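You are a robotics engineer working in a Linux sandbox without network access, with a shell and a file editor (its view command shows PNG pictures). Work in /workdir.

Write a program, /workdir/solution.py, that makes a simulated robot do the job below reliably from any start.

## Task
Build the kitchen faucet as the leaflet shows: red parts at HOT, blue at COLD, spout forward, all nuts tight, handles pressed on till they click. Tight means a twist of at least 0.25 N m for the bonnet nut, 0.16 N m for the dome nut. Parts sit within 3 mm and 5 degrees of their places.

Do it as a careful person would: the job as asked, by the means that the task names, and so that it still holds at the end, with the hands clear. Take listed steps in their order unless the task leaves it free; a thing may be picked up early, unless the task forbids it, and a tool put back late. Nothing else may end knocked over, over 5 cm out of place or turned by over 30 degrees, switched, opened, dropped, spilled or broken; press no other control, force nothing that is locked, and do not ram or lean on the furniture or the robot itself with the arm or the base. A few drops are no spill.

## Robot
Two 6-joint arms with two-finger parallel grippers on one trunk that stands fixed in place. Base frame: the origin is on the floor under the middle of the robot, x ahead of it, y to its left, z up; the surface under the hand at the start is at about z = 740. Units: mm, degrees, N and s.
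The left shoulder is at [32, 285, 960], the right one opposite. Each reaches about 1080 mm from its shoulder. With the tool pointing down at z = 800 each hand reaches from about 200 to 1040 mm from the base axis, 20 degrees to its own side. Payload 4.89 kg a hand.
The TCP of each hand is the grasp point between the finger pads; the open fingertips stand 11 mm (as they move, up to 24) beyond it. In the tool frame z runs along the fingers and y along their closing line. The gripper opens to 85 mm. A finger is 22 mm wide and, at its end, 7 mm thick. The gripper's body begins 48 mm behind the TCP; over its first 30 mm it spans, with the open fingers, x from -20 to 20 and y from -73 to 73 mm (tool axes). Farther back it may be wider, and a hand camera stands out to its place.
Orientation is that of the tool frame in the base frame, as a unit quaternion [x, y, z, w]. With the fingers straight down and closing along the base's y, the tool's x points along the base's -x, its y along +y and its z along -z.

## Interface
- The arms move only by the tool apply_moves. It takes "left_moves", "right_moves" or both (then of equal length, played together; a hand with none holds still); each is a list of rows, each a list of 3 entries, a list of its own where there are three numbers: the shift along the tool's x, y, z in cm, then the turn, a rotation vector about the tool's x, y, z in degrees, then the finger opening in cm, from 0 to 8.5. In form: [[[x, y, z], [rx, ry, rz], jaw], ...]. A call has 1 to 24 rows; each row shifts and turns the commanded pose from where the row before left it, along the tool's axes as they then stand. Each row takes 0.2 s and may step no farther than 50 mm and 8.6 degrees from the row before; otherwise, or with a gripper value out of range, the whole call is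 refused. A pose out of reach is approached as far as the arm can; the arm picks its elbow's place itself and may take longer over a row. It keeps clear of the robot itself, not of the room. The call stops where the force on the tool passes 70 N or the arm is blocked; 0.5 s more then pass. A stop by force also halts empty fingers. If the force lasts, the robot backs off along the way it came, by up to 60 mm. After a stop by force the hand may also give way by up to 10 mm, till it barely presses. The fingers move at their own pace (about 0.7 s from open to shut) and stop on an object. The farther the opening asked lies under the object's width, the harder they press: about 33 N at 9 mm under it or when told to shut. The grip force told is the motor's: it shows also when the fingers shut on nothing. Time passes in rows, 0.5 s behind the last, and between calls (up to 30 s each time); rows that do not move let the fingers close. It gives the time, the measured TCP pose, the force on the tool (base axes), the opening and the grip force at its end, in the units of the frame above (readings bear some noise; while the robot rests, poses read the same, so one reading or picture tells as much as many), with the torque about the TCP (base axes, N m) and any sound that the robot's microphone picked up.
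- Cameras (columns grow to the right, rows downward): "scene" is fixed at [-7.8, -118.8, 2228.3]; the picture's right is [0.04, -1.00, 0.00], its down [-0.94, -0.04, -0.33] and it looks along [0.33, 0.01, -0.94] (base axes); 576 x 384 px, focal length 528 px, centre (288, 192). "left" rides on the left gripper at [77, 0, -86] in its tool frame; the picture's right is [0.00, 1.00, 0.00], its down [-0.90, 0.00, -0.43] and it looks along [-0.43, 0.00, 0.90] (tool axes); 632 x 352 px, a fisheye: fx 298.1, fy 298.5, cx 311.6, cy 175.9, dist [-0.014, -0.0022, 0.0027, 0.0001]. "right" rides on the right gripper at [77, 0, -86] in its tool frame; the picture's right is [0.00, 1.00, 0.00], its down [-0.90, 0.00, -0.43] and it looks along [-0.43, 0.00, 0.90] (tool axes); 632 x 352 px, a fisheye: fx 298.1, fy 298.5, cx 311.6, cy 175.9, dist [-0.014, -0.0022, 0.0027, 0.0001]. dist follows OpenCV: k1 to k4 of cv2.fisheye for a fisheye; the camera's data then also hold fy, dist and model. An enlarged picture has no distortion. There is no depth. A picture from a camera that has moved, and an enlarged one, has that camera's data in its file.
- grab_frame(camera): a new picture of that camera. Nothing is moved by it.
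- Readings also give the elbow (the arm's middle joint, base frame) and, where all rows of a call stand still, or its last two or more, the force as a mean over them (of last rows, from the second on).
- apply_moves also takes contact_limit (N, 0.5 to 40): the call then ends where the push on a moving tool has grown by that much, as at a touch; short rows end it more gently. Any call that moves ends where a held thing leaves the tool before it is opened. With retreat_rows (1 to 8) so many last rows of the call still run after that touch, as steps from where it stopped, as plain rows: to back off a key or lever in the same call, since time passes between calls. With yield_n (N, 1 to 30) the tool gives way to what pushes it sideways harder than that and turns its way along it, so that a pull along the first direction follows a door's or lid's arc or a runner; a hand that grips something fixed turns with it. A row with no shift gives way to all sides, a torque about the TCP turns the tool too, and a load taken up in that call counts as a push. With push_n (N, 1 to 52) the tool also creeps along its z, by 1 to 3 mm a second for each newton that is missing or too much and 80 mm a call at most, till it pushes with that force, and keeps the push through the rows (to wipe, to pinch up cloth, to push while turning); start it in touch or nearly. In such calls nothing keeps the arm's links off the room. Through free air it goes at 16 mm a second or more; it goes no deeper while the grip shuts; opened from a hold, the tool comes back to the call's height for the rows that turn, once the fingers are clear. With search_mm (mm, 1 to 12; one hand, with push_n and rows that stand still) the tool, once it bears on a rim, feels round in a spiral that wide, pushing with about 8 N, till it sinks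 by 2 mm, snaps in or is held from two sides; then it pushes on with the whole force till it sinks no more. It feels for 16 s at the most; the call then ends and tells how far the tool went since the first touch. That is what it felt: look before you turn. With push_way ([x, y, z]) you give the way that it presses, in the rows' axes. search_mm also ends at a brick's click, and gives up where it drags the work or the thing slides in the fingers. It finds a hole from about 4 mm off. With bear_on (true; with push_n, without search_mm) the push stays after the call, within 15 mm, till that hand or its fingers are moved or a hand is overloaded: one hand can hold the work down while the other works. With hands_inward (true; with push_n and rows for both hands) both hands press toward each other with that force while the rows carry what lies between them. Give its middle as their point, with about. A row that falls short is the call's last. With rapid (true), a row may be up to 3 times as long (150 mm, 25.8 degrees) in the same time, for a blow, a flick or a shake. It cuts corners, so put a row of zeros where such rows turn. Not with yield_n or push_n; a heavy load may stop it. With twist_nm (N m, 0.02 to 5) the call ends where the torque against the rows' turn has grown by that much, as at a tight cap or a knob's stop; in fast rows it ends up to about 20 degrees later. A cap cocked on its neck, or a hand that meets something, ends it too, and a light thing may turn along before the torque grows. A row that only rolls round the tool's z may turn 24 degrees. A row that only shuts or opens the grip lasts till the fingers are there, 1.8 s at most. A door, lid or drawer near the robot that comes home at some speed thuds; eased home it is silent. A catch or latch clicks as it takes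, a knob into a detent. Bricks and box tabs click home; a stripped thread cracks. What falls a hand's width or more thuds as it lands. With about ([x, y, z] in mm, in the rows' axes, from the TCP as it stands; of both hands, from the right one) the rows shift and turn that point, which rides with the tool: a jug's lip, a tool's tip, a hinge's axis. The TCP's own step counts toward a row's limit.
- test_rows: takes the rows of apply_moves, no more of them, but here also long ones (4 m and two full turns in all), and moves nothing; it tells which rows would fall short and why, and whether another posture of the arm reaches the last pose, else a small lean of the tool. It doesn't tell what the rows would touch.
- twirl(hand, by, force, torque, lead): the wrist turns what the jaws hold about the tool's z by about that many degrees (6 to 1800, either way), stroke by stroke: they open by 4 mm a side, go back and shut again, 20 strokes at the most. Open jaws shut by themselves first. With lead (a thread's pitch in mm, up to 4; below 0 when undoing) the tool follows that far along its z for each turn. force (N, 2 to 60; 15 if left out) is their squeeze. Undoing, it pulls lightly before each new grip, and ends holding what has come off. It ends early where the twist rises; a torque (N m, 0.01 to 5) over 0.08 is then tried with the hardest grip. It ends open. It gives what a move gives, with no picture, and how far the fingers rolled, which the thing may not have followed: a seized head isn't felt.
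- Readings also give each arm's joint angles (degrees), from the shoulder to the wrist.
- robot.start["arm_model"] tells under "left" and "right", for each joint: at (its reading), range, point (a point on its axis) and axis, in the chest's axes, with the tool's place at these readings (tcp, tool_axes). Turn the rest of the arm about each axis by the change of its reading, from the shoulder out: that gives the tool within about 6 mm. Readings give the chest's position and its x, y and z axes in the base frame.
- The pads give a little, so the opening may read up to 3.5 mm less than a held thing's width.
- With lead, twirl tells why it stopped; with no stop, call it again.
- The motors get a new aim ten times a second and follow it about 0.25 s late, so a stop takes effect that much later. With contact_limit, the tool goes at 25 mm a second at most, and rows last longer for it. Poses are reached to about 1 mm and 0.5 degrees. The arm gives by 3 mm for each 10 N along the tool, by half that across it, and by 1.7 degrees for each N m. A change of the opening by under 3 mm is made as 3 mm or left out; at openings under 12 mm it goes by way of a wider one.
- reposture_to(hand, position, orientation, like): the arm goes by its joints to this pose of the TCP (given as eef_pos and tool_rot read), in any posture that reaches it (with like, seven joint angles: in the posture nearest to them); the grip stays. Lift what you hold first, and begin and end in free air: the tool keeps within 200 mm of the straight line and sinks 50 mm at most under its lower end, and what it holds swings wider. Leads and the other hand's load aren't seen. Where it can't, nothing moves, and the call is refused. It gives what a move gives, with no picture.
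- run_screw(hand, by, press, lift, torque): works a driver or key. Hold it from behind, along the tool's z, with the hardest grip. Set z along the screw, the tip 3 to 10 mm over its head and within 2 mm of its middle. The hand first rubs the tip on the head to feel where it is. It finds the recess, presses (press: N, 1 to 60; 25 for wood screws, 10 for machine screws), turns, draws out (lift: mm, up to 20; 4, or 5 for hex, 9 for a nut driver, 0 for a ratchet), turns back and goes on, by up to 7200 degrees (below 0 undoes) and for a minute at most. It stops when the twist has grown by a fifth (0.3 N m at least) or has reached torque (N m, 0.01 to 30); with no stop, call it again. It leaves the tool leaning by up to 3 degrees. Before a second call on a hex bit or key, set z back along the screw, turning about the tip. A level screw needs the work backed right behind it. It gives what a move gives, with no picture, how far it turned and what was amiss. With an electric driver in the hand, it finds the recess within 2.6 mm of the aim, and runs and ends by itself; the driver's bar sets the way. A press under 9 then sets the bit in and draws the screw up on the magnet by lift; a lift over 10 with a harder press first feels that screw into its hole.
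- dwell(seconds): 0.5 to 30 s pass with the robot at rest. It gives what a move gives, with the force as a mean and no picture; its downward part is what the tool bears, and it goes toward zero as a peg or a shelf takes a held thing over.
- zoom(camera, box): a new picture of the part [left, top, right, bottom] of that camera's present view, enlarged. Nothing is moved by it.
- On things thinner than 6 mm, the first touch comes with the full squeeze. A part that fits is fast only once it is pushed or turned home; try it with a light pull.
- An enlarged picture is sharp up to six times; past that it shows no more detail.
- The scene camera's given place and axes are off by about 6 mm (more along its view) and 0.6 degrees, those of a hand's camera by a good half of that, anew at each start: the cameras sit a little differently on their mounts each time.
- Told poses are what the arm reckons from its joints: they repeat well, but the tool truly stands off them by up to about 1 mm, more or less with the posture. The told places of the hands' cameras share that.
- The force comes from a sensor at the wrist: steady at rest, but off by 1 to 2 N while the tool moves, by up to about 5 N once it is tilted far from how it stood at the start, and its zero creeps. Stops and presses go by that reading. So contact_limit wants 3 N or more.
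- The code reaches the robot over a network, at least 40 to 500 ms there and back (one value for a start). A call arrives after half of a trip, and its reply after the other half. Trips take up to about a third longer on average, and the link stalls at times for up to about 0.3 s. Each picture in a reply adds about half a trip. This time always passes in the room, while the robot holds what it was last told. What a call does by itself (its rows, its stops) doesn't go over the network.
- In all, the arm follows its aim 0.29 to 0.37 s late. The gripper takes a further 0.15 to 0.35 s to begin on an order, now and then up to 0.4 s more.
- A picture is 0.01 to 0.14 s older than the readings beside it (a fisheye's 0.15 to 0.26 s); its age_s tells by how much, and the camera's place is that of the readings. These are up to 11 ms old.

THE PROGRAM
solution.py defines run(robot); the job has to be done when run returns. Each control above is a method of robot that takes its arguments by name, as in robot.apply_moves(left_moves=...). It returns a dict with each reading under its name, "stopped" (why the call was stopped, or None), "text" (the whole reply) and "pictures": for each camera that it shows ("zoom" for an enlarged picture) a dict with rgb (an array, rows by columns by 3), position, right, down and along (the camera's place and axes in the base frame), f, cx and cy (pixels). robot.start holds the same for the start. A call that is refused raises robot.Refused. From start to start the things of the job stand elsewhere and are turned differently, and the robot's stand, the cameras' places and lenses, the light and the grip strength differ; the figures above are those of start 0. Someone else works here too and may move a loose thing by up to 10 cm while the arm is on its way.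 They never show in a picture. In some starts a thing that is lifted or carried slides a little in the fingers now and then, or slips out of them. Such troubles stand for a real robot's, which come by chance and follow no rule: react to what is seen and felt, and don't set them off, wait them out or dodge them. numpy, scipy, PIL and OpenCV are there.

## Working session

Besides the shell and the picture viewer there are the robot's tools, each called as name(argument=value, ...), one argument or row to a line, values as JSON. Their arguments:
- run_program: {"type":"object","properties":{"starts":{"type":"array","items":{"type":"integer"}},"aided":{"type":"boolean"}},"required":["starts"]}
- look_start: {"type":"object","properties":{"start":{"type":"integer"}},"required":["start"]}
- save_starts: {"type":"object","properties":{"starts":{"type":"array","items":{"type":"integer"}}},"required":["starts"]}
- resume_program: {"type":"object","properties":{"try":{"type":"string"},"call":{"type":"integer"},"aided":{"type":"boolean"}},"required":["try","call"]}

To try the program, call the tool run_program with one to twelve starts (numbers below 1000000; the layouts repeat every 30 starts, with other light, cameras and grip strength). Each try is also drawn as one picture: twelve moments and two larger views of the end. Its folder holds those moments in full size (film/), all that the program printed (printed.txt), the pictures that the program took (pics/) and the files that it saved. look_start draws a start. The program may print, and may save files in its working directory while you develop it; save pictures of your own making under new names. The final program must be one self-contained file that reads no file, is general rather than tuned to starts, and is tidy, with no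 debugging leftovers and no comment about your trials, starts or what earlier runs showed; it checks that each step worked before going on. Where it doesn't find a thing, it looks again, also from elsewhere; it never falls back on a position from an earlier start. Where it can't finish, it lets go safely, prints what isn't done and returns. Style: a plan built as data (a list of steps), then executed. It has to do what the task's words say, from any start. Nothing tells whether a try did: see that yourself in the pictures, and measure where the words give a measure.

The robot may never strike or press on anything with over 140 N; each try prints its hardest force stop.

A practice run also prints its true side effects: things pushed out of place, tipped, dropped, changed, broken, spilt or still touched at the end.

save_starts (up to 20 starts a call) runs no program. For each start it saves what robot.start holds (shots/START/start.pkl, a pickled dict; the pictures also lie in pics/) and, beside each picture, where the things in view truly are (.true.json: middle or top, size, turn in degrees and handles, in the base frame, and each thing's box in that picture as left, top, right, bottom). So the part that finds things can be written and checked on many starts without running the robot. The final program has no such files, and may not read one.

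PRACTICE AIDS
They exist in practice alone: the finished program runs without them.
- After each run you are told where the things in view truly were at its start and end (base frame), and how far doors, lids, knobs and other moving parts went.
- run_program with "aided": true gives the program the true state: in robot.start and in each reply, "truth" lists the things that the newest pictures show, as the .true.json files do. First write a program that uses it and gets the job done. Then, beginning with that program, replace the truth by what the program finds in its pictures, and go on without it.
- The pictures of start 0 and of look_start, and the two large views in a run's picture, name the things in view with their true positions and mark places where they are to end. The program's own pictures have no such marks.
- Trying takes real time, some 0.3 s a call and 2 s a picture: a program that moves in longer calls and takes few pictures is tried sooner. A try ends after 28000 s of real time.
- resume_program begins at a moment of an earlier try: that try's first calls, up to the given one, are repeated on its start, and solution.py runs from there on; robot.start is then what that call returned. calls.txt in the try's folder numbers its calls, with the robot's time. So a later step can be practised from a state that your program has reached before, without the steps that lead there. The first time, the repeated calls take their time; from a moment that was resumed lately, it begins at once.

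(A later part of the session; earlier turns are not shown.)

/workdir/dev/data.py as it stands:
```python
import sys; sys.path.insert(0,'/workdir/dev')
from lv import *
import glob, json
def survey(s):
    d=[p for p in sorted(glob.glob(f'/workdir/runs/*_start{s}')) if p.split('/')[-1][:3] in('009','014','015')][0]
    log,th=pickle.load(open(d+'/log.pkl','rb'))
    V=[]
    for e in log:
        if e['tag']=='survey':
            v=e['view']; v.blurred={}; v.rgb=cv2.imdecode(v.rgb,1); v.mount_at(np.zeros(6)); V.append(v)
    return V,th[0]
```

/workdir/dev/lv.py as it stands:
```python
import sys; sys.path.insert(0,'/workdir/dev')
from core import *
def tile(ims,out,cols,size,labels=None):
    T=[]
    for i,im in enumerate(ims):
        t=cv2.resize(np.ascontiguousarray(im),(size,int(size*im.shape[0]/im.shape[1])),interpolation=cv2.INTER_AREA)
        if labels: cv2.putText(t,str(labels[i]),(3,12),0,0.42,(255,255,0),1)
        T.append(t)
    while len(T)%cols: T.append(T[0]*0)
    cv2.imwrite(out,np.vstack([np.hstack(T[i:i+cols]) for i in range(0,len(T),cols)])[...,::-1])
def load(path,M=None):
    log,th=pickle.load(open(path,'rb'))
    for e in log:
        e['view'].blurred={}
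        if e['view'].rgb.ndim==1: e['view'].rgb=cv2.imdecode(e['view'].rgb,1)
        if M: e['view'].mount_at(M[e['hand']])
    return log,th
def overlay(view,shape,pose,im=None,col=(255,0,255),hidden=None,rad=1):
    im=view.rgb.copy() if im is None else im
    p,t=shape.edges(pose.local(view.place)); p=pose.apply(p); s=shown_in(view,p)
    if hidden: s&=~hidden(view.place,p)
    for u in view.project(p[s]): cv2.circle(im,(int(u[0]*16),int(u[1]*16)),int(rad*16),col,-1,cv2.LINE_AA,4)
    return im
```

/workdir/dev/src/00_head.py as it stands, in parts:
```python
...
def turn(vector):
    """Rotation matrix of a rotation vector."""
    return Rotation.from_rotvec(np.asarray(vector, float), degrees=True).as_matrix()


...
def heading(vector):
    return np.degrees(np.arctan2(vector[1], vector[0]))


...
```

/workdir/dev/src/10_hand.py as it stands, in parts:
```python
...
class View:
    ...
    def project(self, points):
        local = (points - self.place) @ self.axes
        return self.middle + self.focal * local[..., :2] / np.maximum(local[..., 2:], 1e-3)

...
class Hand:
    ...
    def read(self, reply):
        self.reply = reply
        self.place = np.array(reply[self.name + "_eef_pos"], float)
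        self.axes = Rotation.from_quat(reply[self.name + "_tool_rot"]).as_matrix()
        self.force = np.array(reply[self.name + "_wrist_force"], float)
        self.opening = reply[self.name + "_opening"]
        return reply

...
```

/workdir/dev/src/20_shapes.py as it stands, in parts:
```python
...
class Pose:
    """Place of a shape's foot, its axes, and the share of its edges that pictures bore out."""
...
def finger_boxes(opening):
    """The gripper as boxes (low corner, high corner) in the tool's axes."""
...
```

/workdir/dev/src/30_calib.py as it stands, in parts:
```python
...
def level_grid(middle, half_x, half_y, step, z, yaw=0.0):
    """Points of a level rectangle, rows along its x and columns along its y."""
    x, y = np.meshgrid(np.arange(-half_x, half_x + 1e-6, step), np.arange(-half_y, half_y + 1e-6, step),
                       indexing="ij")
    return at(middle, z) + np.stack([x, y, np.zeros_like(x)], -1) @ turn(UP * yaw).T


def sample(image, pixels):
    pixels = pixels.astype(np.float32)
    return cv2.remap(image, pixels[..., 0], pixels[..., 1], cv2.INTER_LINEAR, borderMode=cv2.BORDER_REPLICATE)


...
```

View /tmp/s.png

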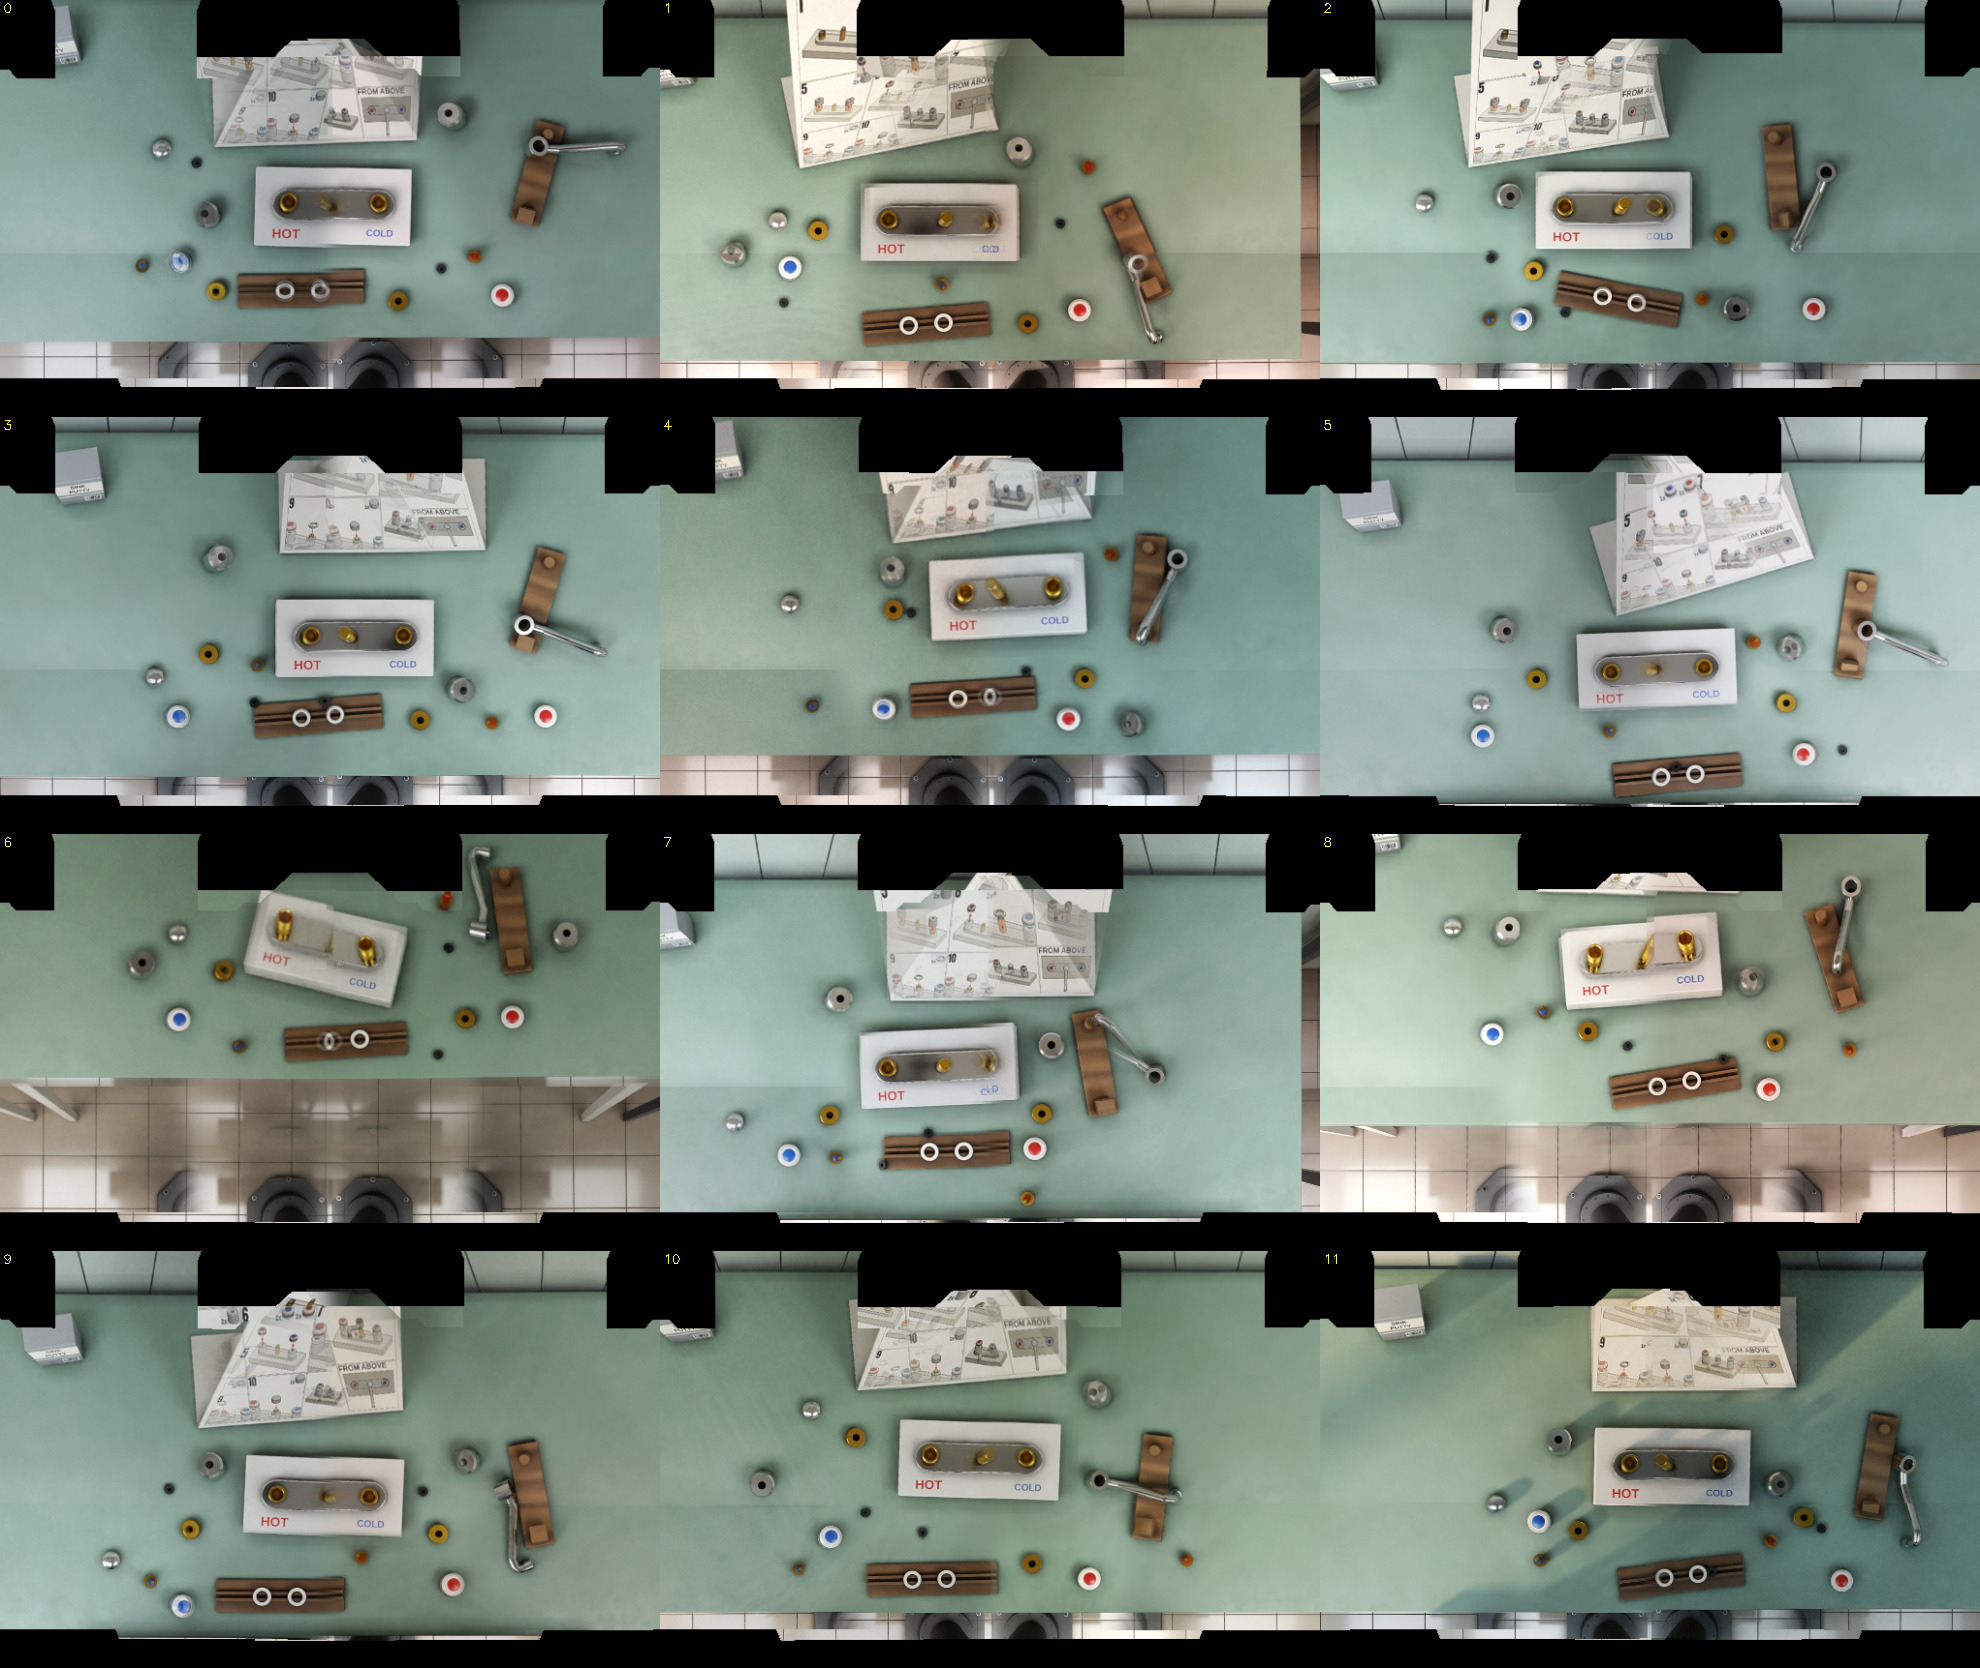

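```bash
cd /workdir && git init -q . 2>/dev/null; cat > dev/src/28_chart.py <<'E'


# ---------------------------------------------------------------- the chart of the table

GREEN, GREY, WOOD, BRASS, RED, BLUE, BLACK, SEEN = range(8)


def ramp(values, start, end):
    return np.clip((values - start) / (end - start), 0.0, 1.0)


def chroma(rgb):
    """Redness, blueness and lightness on a logarithmic scale."""
    red, green, blue = np.moveaxis(np.log(rgb + np.float32(6)), -1, 0)
    return np.stack([red - green, blue - green, green], -1)


def colour_classes(view, table):
    """How far each pixel belongs to each colour, judged against the table's chroma."""
    red, blue, light = np.moveaxis(chroma(cv2.GaussianBlur(view.rgb, (0, 0), 0.6)) - table, -1, 0)
    lit = ramp(light, -1.0, -0.7)
    classes = [
        ramp(red + 0.4 * blue, 0.11, 0.06) * ramp(blue, 0.3, 0.2) * ramp(blue, -0.5, -0.35),
        ramp(red + 0.4 * blue, 0.07, 0.13) * ramp(red - blue, 0.5, 0.36) * ramp(blue, 0.3, 0.2) * lit,
        ramp(red - blue, 0.38, 0.52) * ramp(red, 0.2, 0.3) * ramp(red, 0.9, 0.7) * ramp(blue, -0.7, -0.5),
        ramp(blue, -0.5, -0.8) * ramp(red, 1.1, 0.8),
        ramp(red, 0.65, 0.9),
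        ramp(blue, 0.25, 0.45),
        ramp(light, -0.55, -0.9) * ramp(red + blue, 0.0, 0.1) * ramp(red - blue, 0.45, 0.25),
        np.ones_like(light)]
    return np.stack(classes, -1).astype(np.float32) * unhidden(view)[..., None]


def unhidden(view):
    """A mask of the pixels that the gripper leaves free."""
    mask = np.ones(view.rgb.shape[:2], np.uint8)
    for low, high in finger_boxes(view.opening):
        corners = np.array(list(itertools.product(*zip(np.maximum(low - 3, [-99, -99, -70]), high + 3))))
        pixels = view.project(view.tool_place + corners @ view.tool_axes.T)
        cv2.fillConvexPoly(mask, cv2.convexHull(np.clip(pixels, -9000, 9000).astype(np.int32)), 0)
    return mask


def table_chroma(views):
    pixels = np.concatenate([chroma(view.rgb[::4, ::4])[unhidden(view)[::4, ::4] > 0] for view in views])
    return np.median(pixels[pixels[:, 0] < -0.1], axis=0)


def band(inner, outer):
    return lambda x, y: (np.hypot(x, y) >= inner) & (np.hypot(x, y) <= outer)


def patch(middle_x, middle_y, half_x, half_y):
    return lambda x, y: (np.abs(x - middle_x) <= half_x) & (np.abs(y - middle_y) <= half_y)


def frame(half_x, half_y, width):
    outer, inner = patch(0, 0, half_x + width, half_y + width), patch(0, 0, half_x, half_y)
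    return lambda x, y: outer(x, y) & ~inner(x, y)


class Chart:
    """The colours of several views, laid onto level planes and fused."""

    def __init__(self, views, tables):
        self.views = views
        self.classes = [colour_classes(view, table) for view, table in zip(views, tables)]

    def colours(self, points):
        """Colour classes at points (rows, columns, 3); views from straight above count most."""
        total = np.zeros(points.shape[:2] + (SEEN + 1,), np.float32)
        for view, classes in zip(self.views, self.classes):
            pixels = view.project(points).astype(np.float32)
            weight = np.exp(-np.linalg.norm((points - view.place)[..., :2], axis=-1) / 45).astype(np.float32)
            for first in (0, 4):
                total[..., first:first + 4] += weight[..., None] * cv2.remap(
                    classes[..., first:first + 4], pixels[..., 0], pixels[..., 1], cv2.INTER_LINEAR)
        return total / np.maximum(total[..., SEEN:], 1e-5)

    def search(self, pattern, z, yaws, extent, allowed=None):
        """The pose of a flat pattern at the height z, first roughly anywhere and then finely."""
        middle, half, step, spin = at([600, 0], z), (500, 720), 6.0, 6.0
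        for _ in range(2):
            grid = level_grid(middle, *half, step, z)
            colours = self.colours(grid)
            if allowed is not None:
                colours *= allowed(grid)[..., None]
            best = None
            for yaw in np.arange(yaws[0], yaws[1] + 0.1, spin):
                scores = correlate(colours, pattern, step, extent, yaw)
                if best is None or scores.max() > best.match:
                    best = Pose(grid.reshape(-1, 3)[scores.argmax()], turn(UP * yaw), float(scores.max()))
            yaw = heading(best.axes[:, 0])
            middle, half, step, spin, yaws = best.place, (extent + 14,) * 2, 2.0, 1.0, (yaw - 5, yaw + 5)
        return best


def correlate(colours, pattern, step, extent, yaw=0.0):
    """Scores a pattern, a list of (region, {colour: weight}), at every point of a grid."""
    half = step * np.ceil(extent / step)
    x, y, _ = np.moveaxis(level_grid([0, 0], half, half, step, 0.0, -yaw), -1, 0)
    kernels = {}
    for region, weights in pattern:
        inside = region(x, y).astype(np.float32)
        for colour, weight in weights.items():
            kernels[colour] = kernels.get(colour, 0) + inside * (weight / max(float(inside.sum()), 1.0))
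    return sum(cv2.filter2D(colours[..., colour], -1, kernel, borderType=cv2.BORDER_CONSTANT)
               for colour, kernel in kernels.items())
E
cat > /tmp/a.py <<'E'
import sys; sys.path.insert(0,'/workdir/dev')
from data import *
import time
pal=np.array([[0,110,0],[230,230,230],[130,70,30],[255,200,0],[255,0,0],[0,60,255],[255,0,255],[0,0,0]],float)
ims=[]
for s in (2,3,6,7,8,11,13,16,18):
    V,th=survey(s); t=time.time()
    T=[table_chroma(V[:4])]*4+[table_chroma(V[4:])]*4
    C=Chart(V,T); t1=time.time()
    c=C.colours(level_grid([550,0],430,680,2,750))
    ims.append(np.clip(c@pal,0,255)[::-1,::-1].astype(np.uint8)); print(s,T[0],T[4],t1-t,time.time()-t1)
tile(ims,'/tmp/s.png',3,660,[2,3,6,7,8,11,13,16,18])
E
time python3 /tmp/a.py
```

```text
2 [-0.16 -0.08  5.19] [-0.21 -0.07  4.95] 0.22347569465637207 0.29386448860168457
3 [-0.16 -0.05  5.06] [-0.16 -0.06  5.14] 0.22492647171020508 0.28790855407714844
6 [-0.15 -0.13  5.02] [-0.18 -0.15  4.93] 0.16472983360290527 0.27176690101623535
7 [-0.15 -0.06  5.17] [-0.15 -0.07  5.12] 0.1654047966003418 0.2957725524902344
8 [-0.11 -0.11  5.25] [-0.1  -0.16  4.95] 0.1448965072631836 0.2702341079711914
11 [-0.13 -0.11  5.09] [-0.25 -0.08  4.78] 0.1437540054321289 0.24867463111877441
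13 [-0.18 -0.1   5.04] [-0.24 -0.05  5.04] 0.14121413230895996 0.2694661617279053
16 [-0.19 -0.07  4.84] [-0.25 -0.05  4.79] 0.15068674087524414 0.2877931594848633
18 [-0.14 -0.1   5.12] [-0.13 -0.11  5.  ] 0.14171290397644043 0.27112674713134766
real	0m5.153s
user	0m5.226s
sys	0m0.361s
```

View /tmp/s.png

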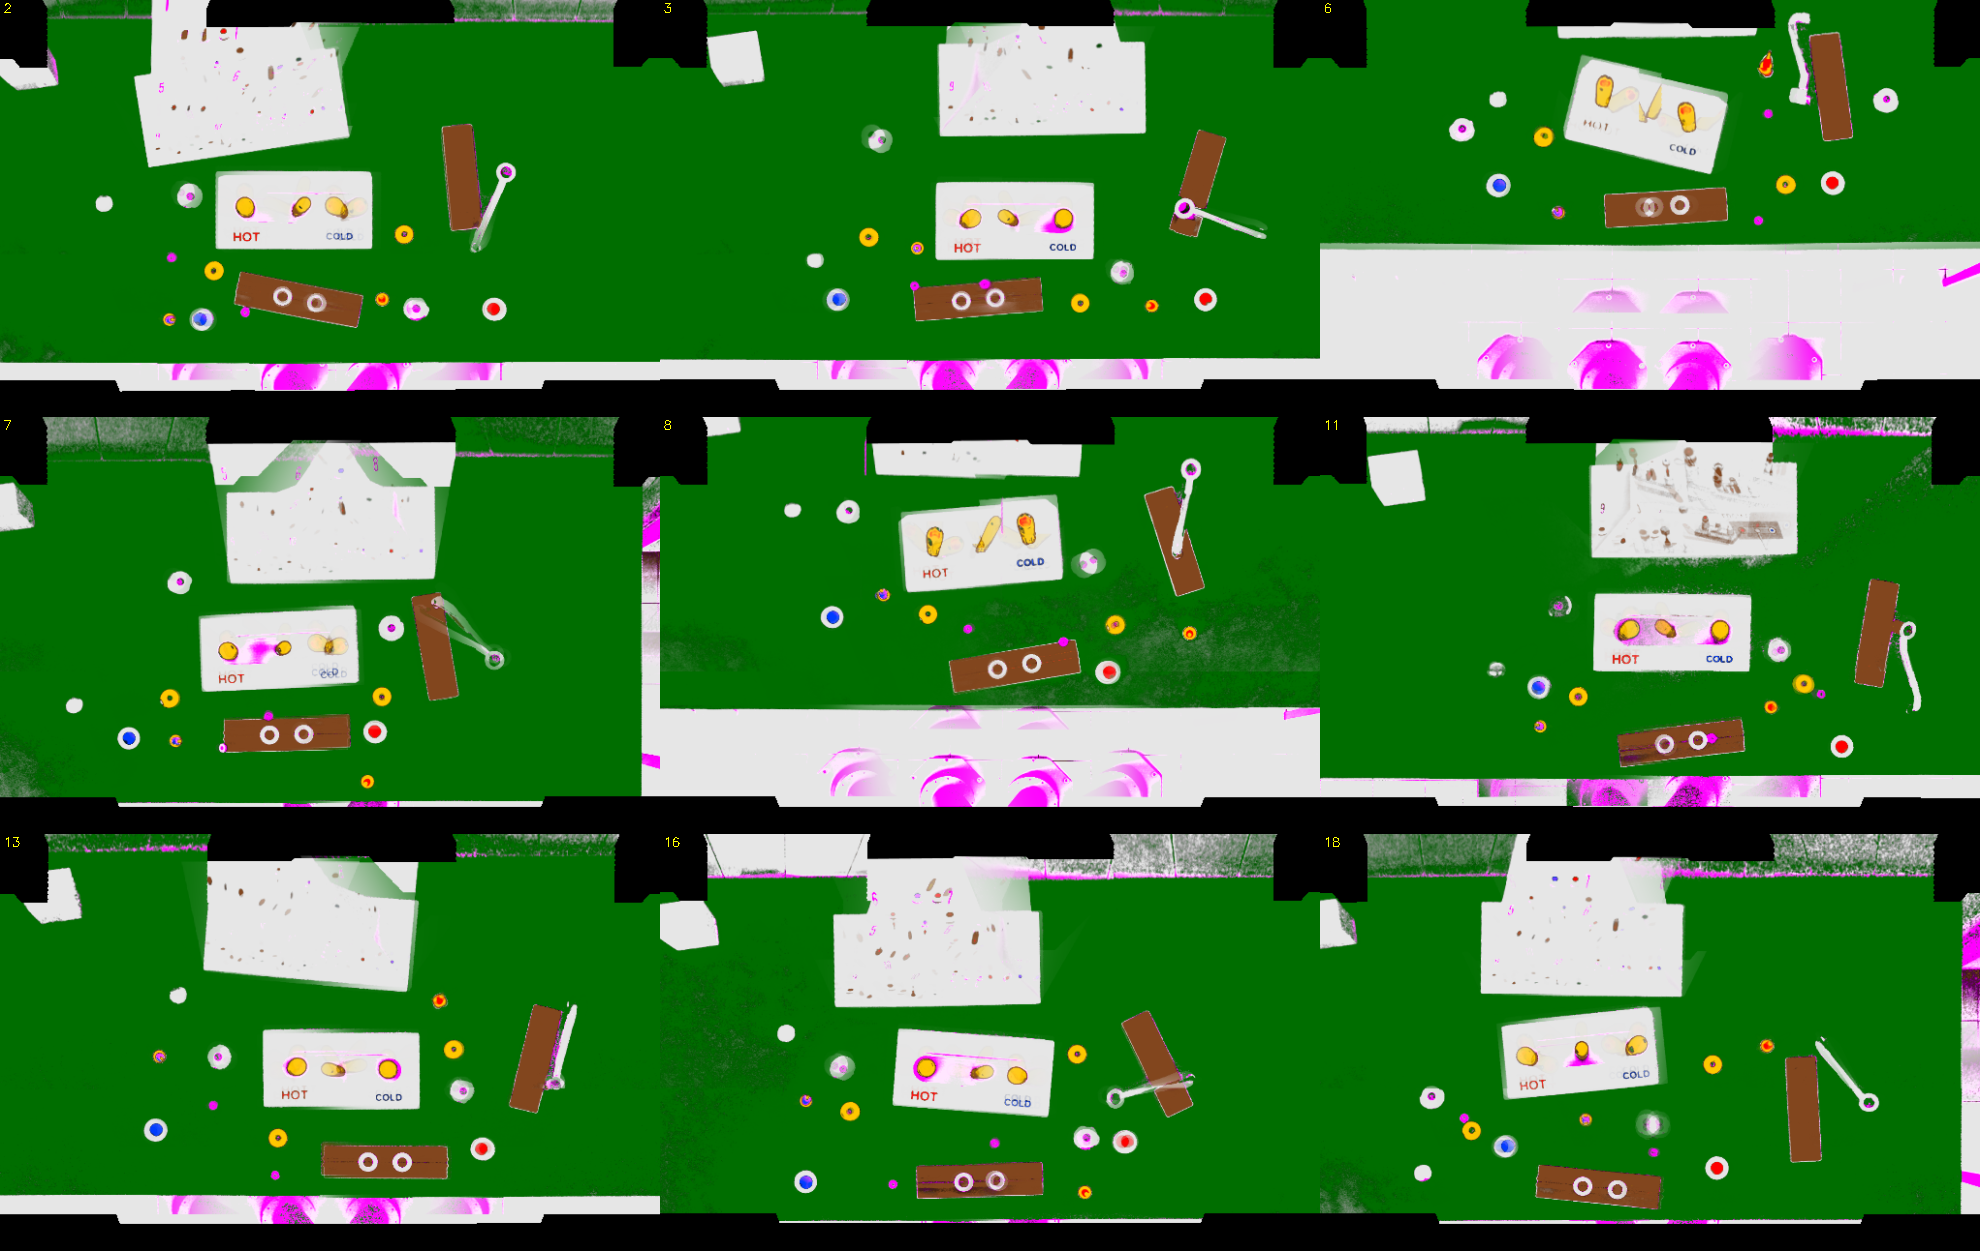

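```bash
cd /workdir && cat > /tmp/a.py <<'E'
import sys; sys.path.insert(0,'/workdir/dev')
from data import *
V,th=survey(11)
v=V[0]; c=chroma(cv2.GaussianBlur(v.rgb,(0,0),0.8))
print([ (t['name'],t['centre']) for t in th if t['centre'][1]>150])
for t in th:
    if t['name'] in('dome nut','valve cover','cold handle') and t['centre'][1]>0:
        for vv in V[:4]:
            cc=chroma(cv2.GaussianBlur(vv.rgb,(0,0),0.8))
            a=np.linspace(0,6.28,30); P=at(t['centre'],t['foot_top_z'][1])
            r1={'dome nut':8,'valve cover':15,'cold handle':18}[t['name']]
            f=lambda r: np.median(sample(cc,vv.project((P+np.stack([r*np.cos(a),r*np.sin(a),0*a],-1))[None]))[0],0)
            print(t['name'],f(r1),f(45),f(r1)-f(45))
ims=[v.rgb]+[cv2.applyColorMap(np.clip(x,0,255).astype(np.uint8),cv2.COLORMAP_JET)[...,::-1] for x in ((c[...,0]+0.4)*400,(c[...,1]+0.35)*400,(c[...,0]+c[...,1]+0.45)*400)]
tile(ims,'/tmp/s.png',4,480)
E
python3 /tmp/a.py
```

```text
[('valve cover', [581.0, 185.0, 758.0]), ('cold cartridge', [339.0, 224.0, 763.0]), ('cold handle', [421.0, 225.0, 753.0]), ('dome nut', [456.0, 317.0, 751.0])]
valve cover [-0.05 -0.03  4.97] [-0.1  -0.19  4.95] [0.06 0.16 0.02]
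valve cover [-0.05 -0.05  4.38] [-0.11 -0.2   4.95] [ 0.06  0.14 -0.56]
valve cover [-0.07 -0.04  4.63] [-0.11 -0.17  5.01] [ 0.04  0.12 -0.38]
valve cover [-0.02 -0.03  5.09] [-0.12 -0.17  5.1 ] [ 0.1   0.14 -0.01]
cold handle [ 0.03 -0.05  5.43] [-0.12 -0.13  5.1 ] [0.15 0.08 0.33]
cold handle [-0.21 -0.09  4.93] [-0.19 -0.09  4.98] [-0.02  0.   -0.04]
cold handle [ 0.03 -0.05  5.37] [-0.12 -0.11  5.08] [0.15 0.06 0.29]
cold handle [ 0.02 -0.04  5.49] [-0.12 -0.12  5.2 ] [0.13 0.08 0.28]
dome nut [-0.05 -0.04  4.86] [-0.11 -0.12  5.16] [ 0.06  0.09 -0.3 ]
dome nut [-0.05 -0.04  4.59] [-0.11 -0.11  5.17] [ 0.06  0.07 -0.58]
dome nut [-0.04 -0.01  4.63] [-0.12 -0.1   5.13] [ 0.07  0.09 -0.5 ]
dome nut [-0.04 -0.04  5.  ] [-0.12 -0.11  5.24] [ 0.07  0.07 -0.23]
```

View /tmp/s.png

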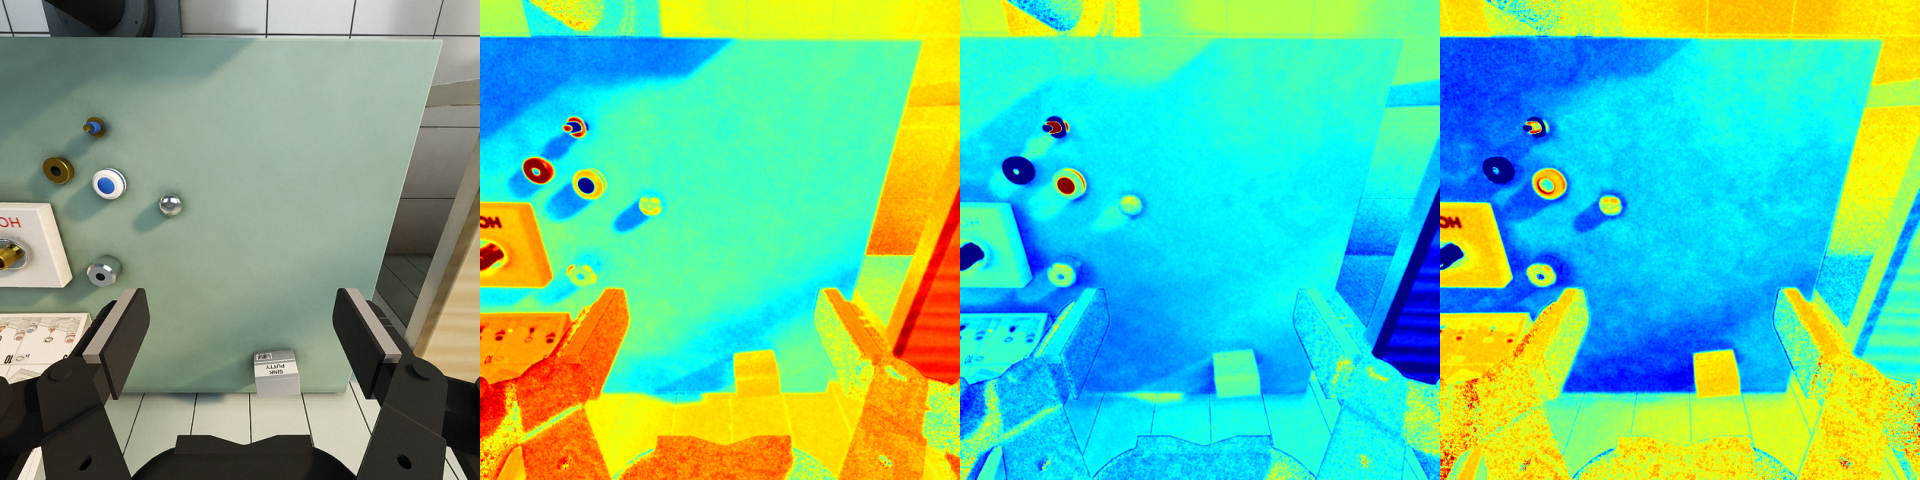

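```bash
cd /workdir && python3 - <<'E'
p='dev/src/28_chart.py'
s=open(p).read()
a=s.index('def colour_classes'); b=s.index('def unhidden')
s=s[:a]+'''def colour_classes(view):
    """How far each pixel belongs to each colour, judged against the green table round it."""
    seen = unhidden(view)
    values = chroma(cv2.GaussianBlur(view.rgb, (0, 0), 0.6))
    table = np.median(values[(values[..., 0] < -0.07) & (values[..., 2] > 3.8) & (seen > 0)], axis=0)
    red, blue, light = np.moveaxis(values - table, -1, 0)
    bare = (seen * (red + blue < 0.07) * (np.abs(red - blue) < 0.25) * (light > -1.0)).astype(np.float32)[..., None]
    nearby = cv2.stackBlur(np.concatenate([bare * (values - table), bare], -1), (121, 121))
    red, blue, light = np.moveaxis(values - table - nearby[..., :3] / (nearby[..., 3:] + 0.01), -1, 0)
    plain = ramp(red - blue, 0.5, 0.36) * ramp(blue, 0.35, 0.25)
    classes = [
        ramp(red + blue, 0.11, 0.06) * plain,
        ramp(red + blue, 0.06, 0.11) * plain * ramp(light, -1.0, -0.7),
        ramp(red - blue, 0.36, 0.5) * ramp(red, 0.9, 0.7) * ramp(blue, -0.7, -0.5),
        ramp(blue, -0.5, -0.8) * ramp(red, 1.1, 0.8),
        ramp(red, 0.65, 0.9),
        ramp(blue, 0.25, 0.45),
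        ramp(red + blue, 0.02, 0.1) * plain * ramp(light, -0.55, -0.9),
        np.ones_like(light)]
    return np.stack(classes, -1).astype(np.float32) * seen[..., None]


'''+s[b:]
a=s.index('def table_chroma'); b=s.index('def band')
s=s[:a]+s[b:]
s=s.replace('''    def __init__(self, views, tables):
        self.views = views
        self.classes = [colour_classes(view, table) for view, table in zip(views, tables)]''','''    def __init__(self, views):
        self.views = views
        self.classes = [colour_classes(view) for view in views]''')
open(p,'w').write(s)
E
cat > /tmp/a.py <<'E'
import sys; sys.path.insert(0,'/workdir/dev')
from data import *
import time
pal=np.array([[0,110,0],[230,230,230],[130,70,30],[255,200,0],[255,0,0],[0,60,255],[255,0,255],[0,0,0]],float)
ims=[]; SS=(0,1,4,5,8,9,10,11,12,14,15,17,19,6,13)
for s in SS:
    V,th=survey(s); t=time.time()
    C=Chart(V); t1=time.time()
    c=C.colours(level_grid([550,0],370,680,2,755))
    ims.append(np.clip(c@pal,0,255)[::-1,::-1].astype(np.uint8))
print(t1-t)
tile(ims,'/tmp/s.png',3,660,SS)
E
time python3 /tmp/a.py
```

```text
0.33047914505004883
real	0m10.262s
user	0m10.108s
sys	0m0.597s
```

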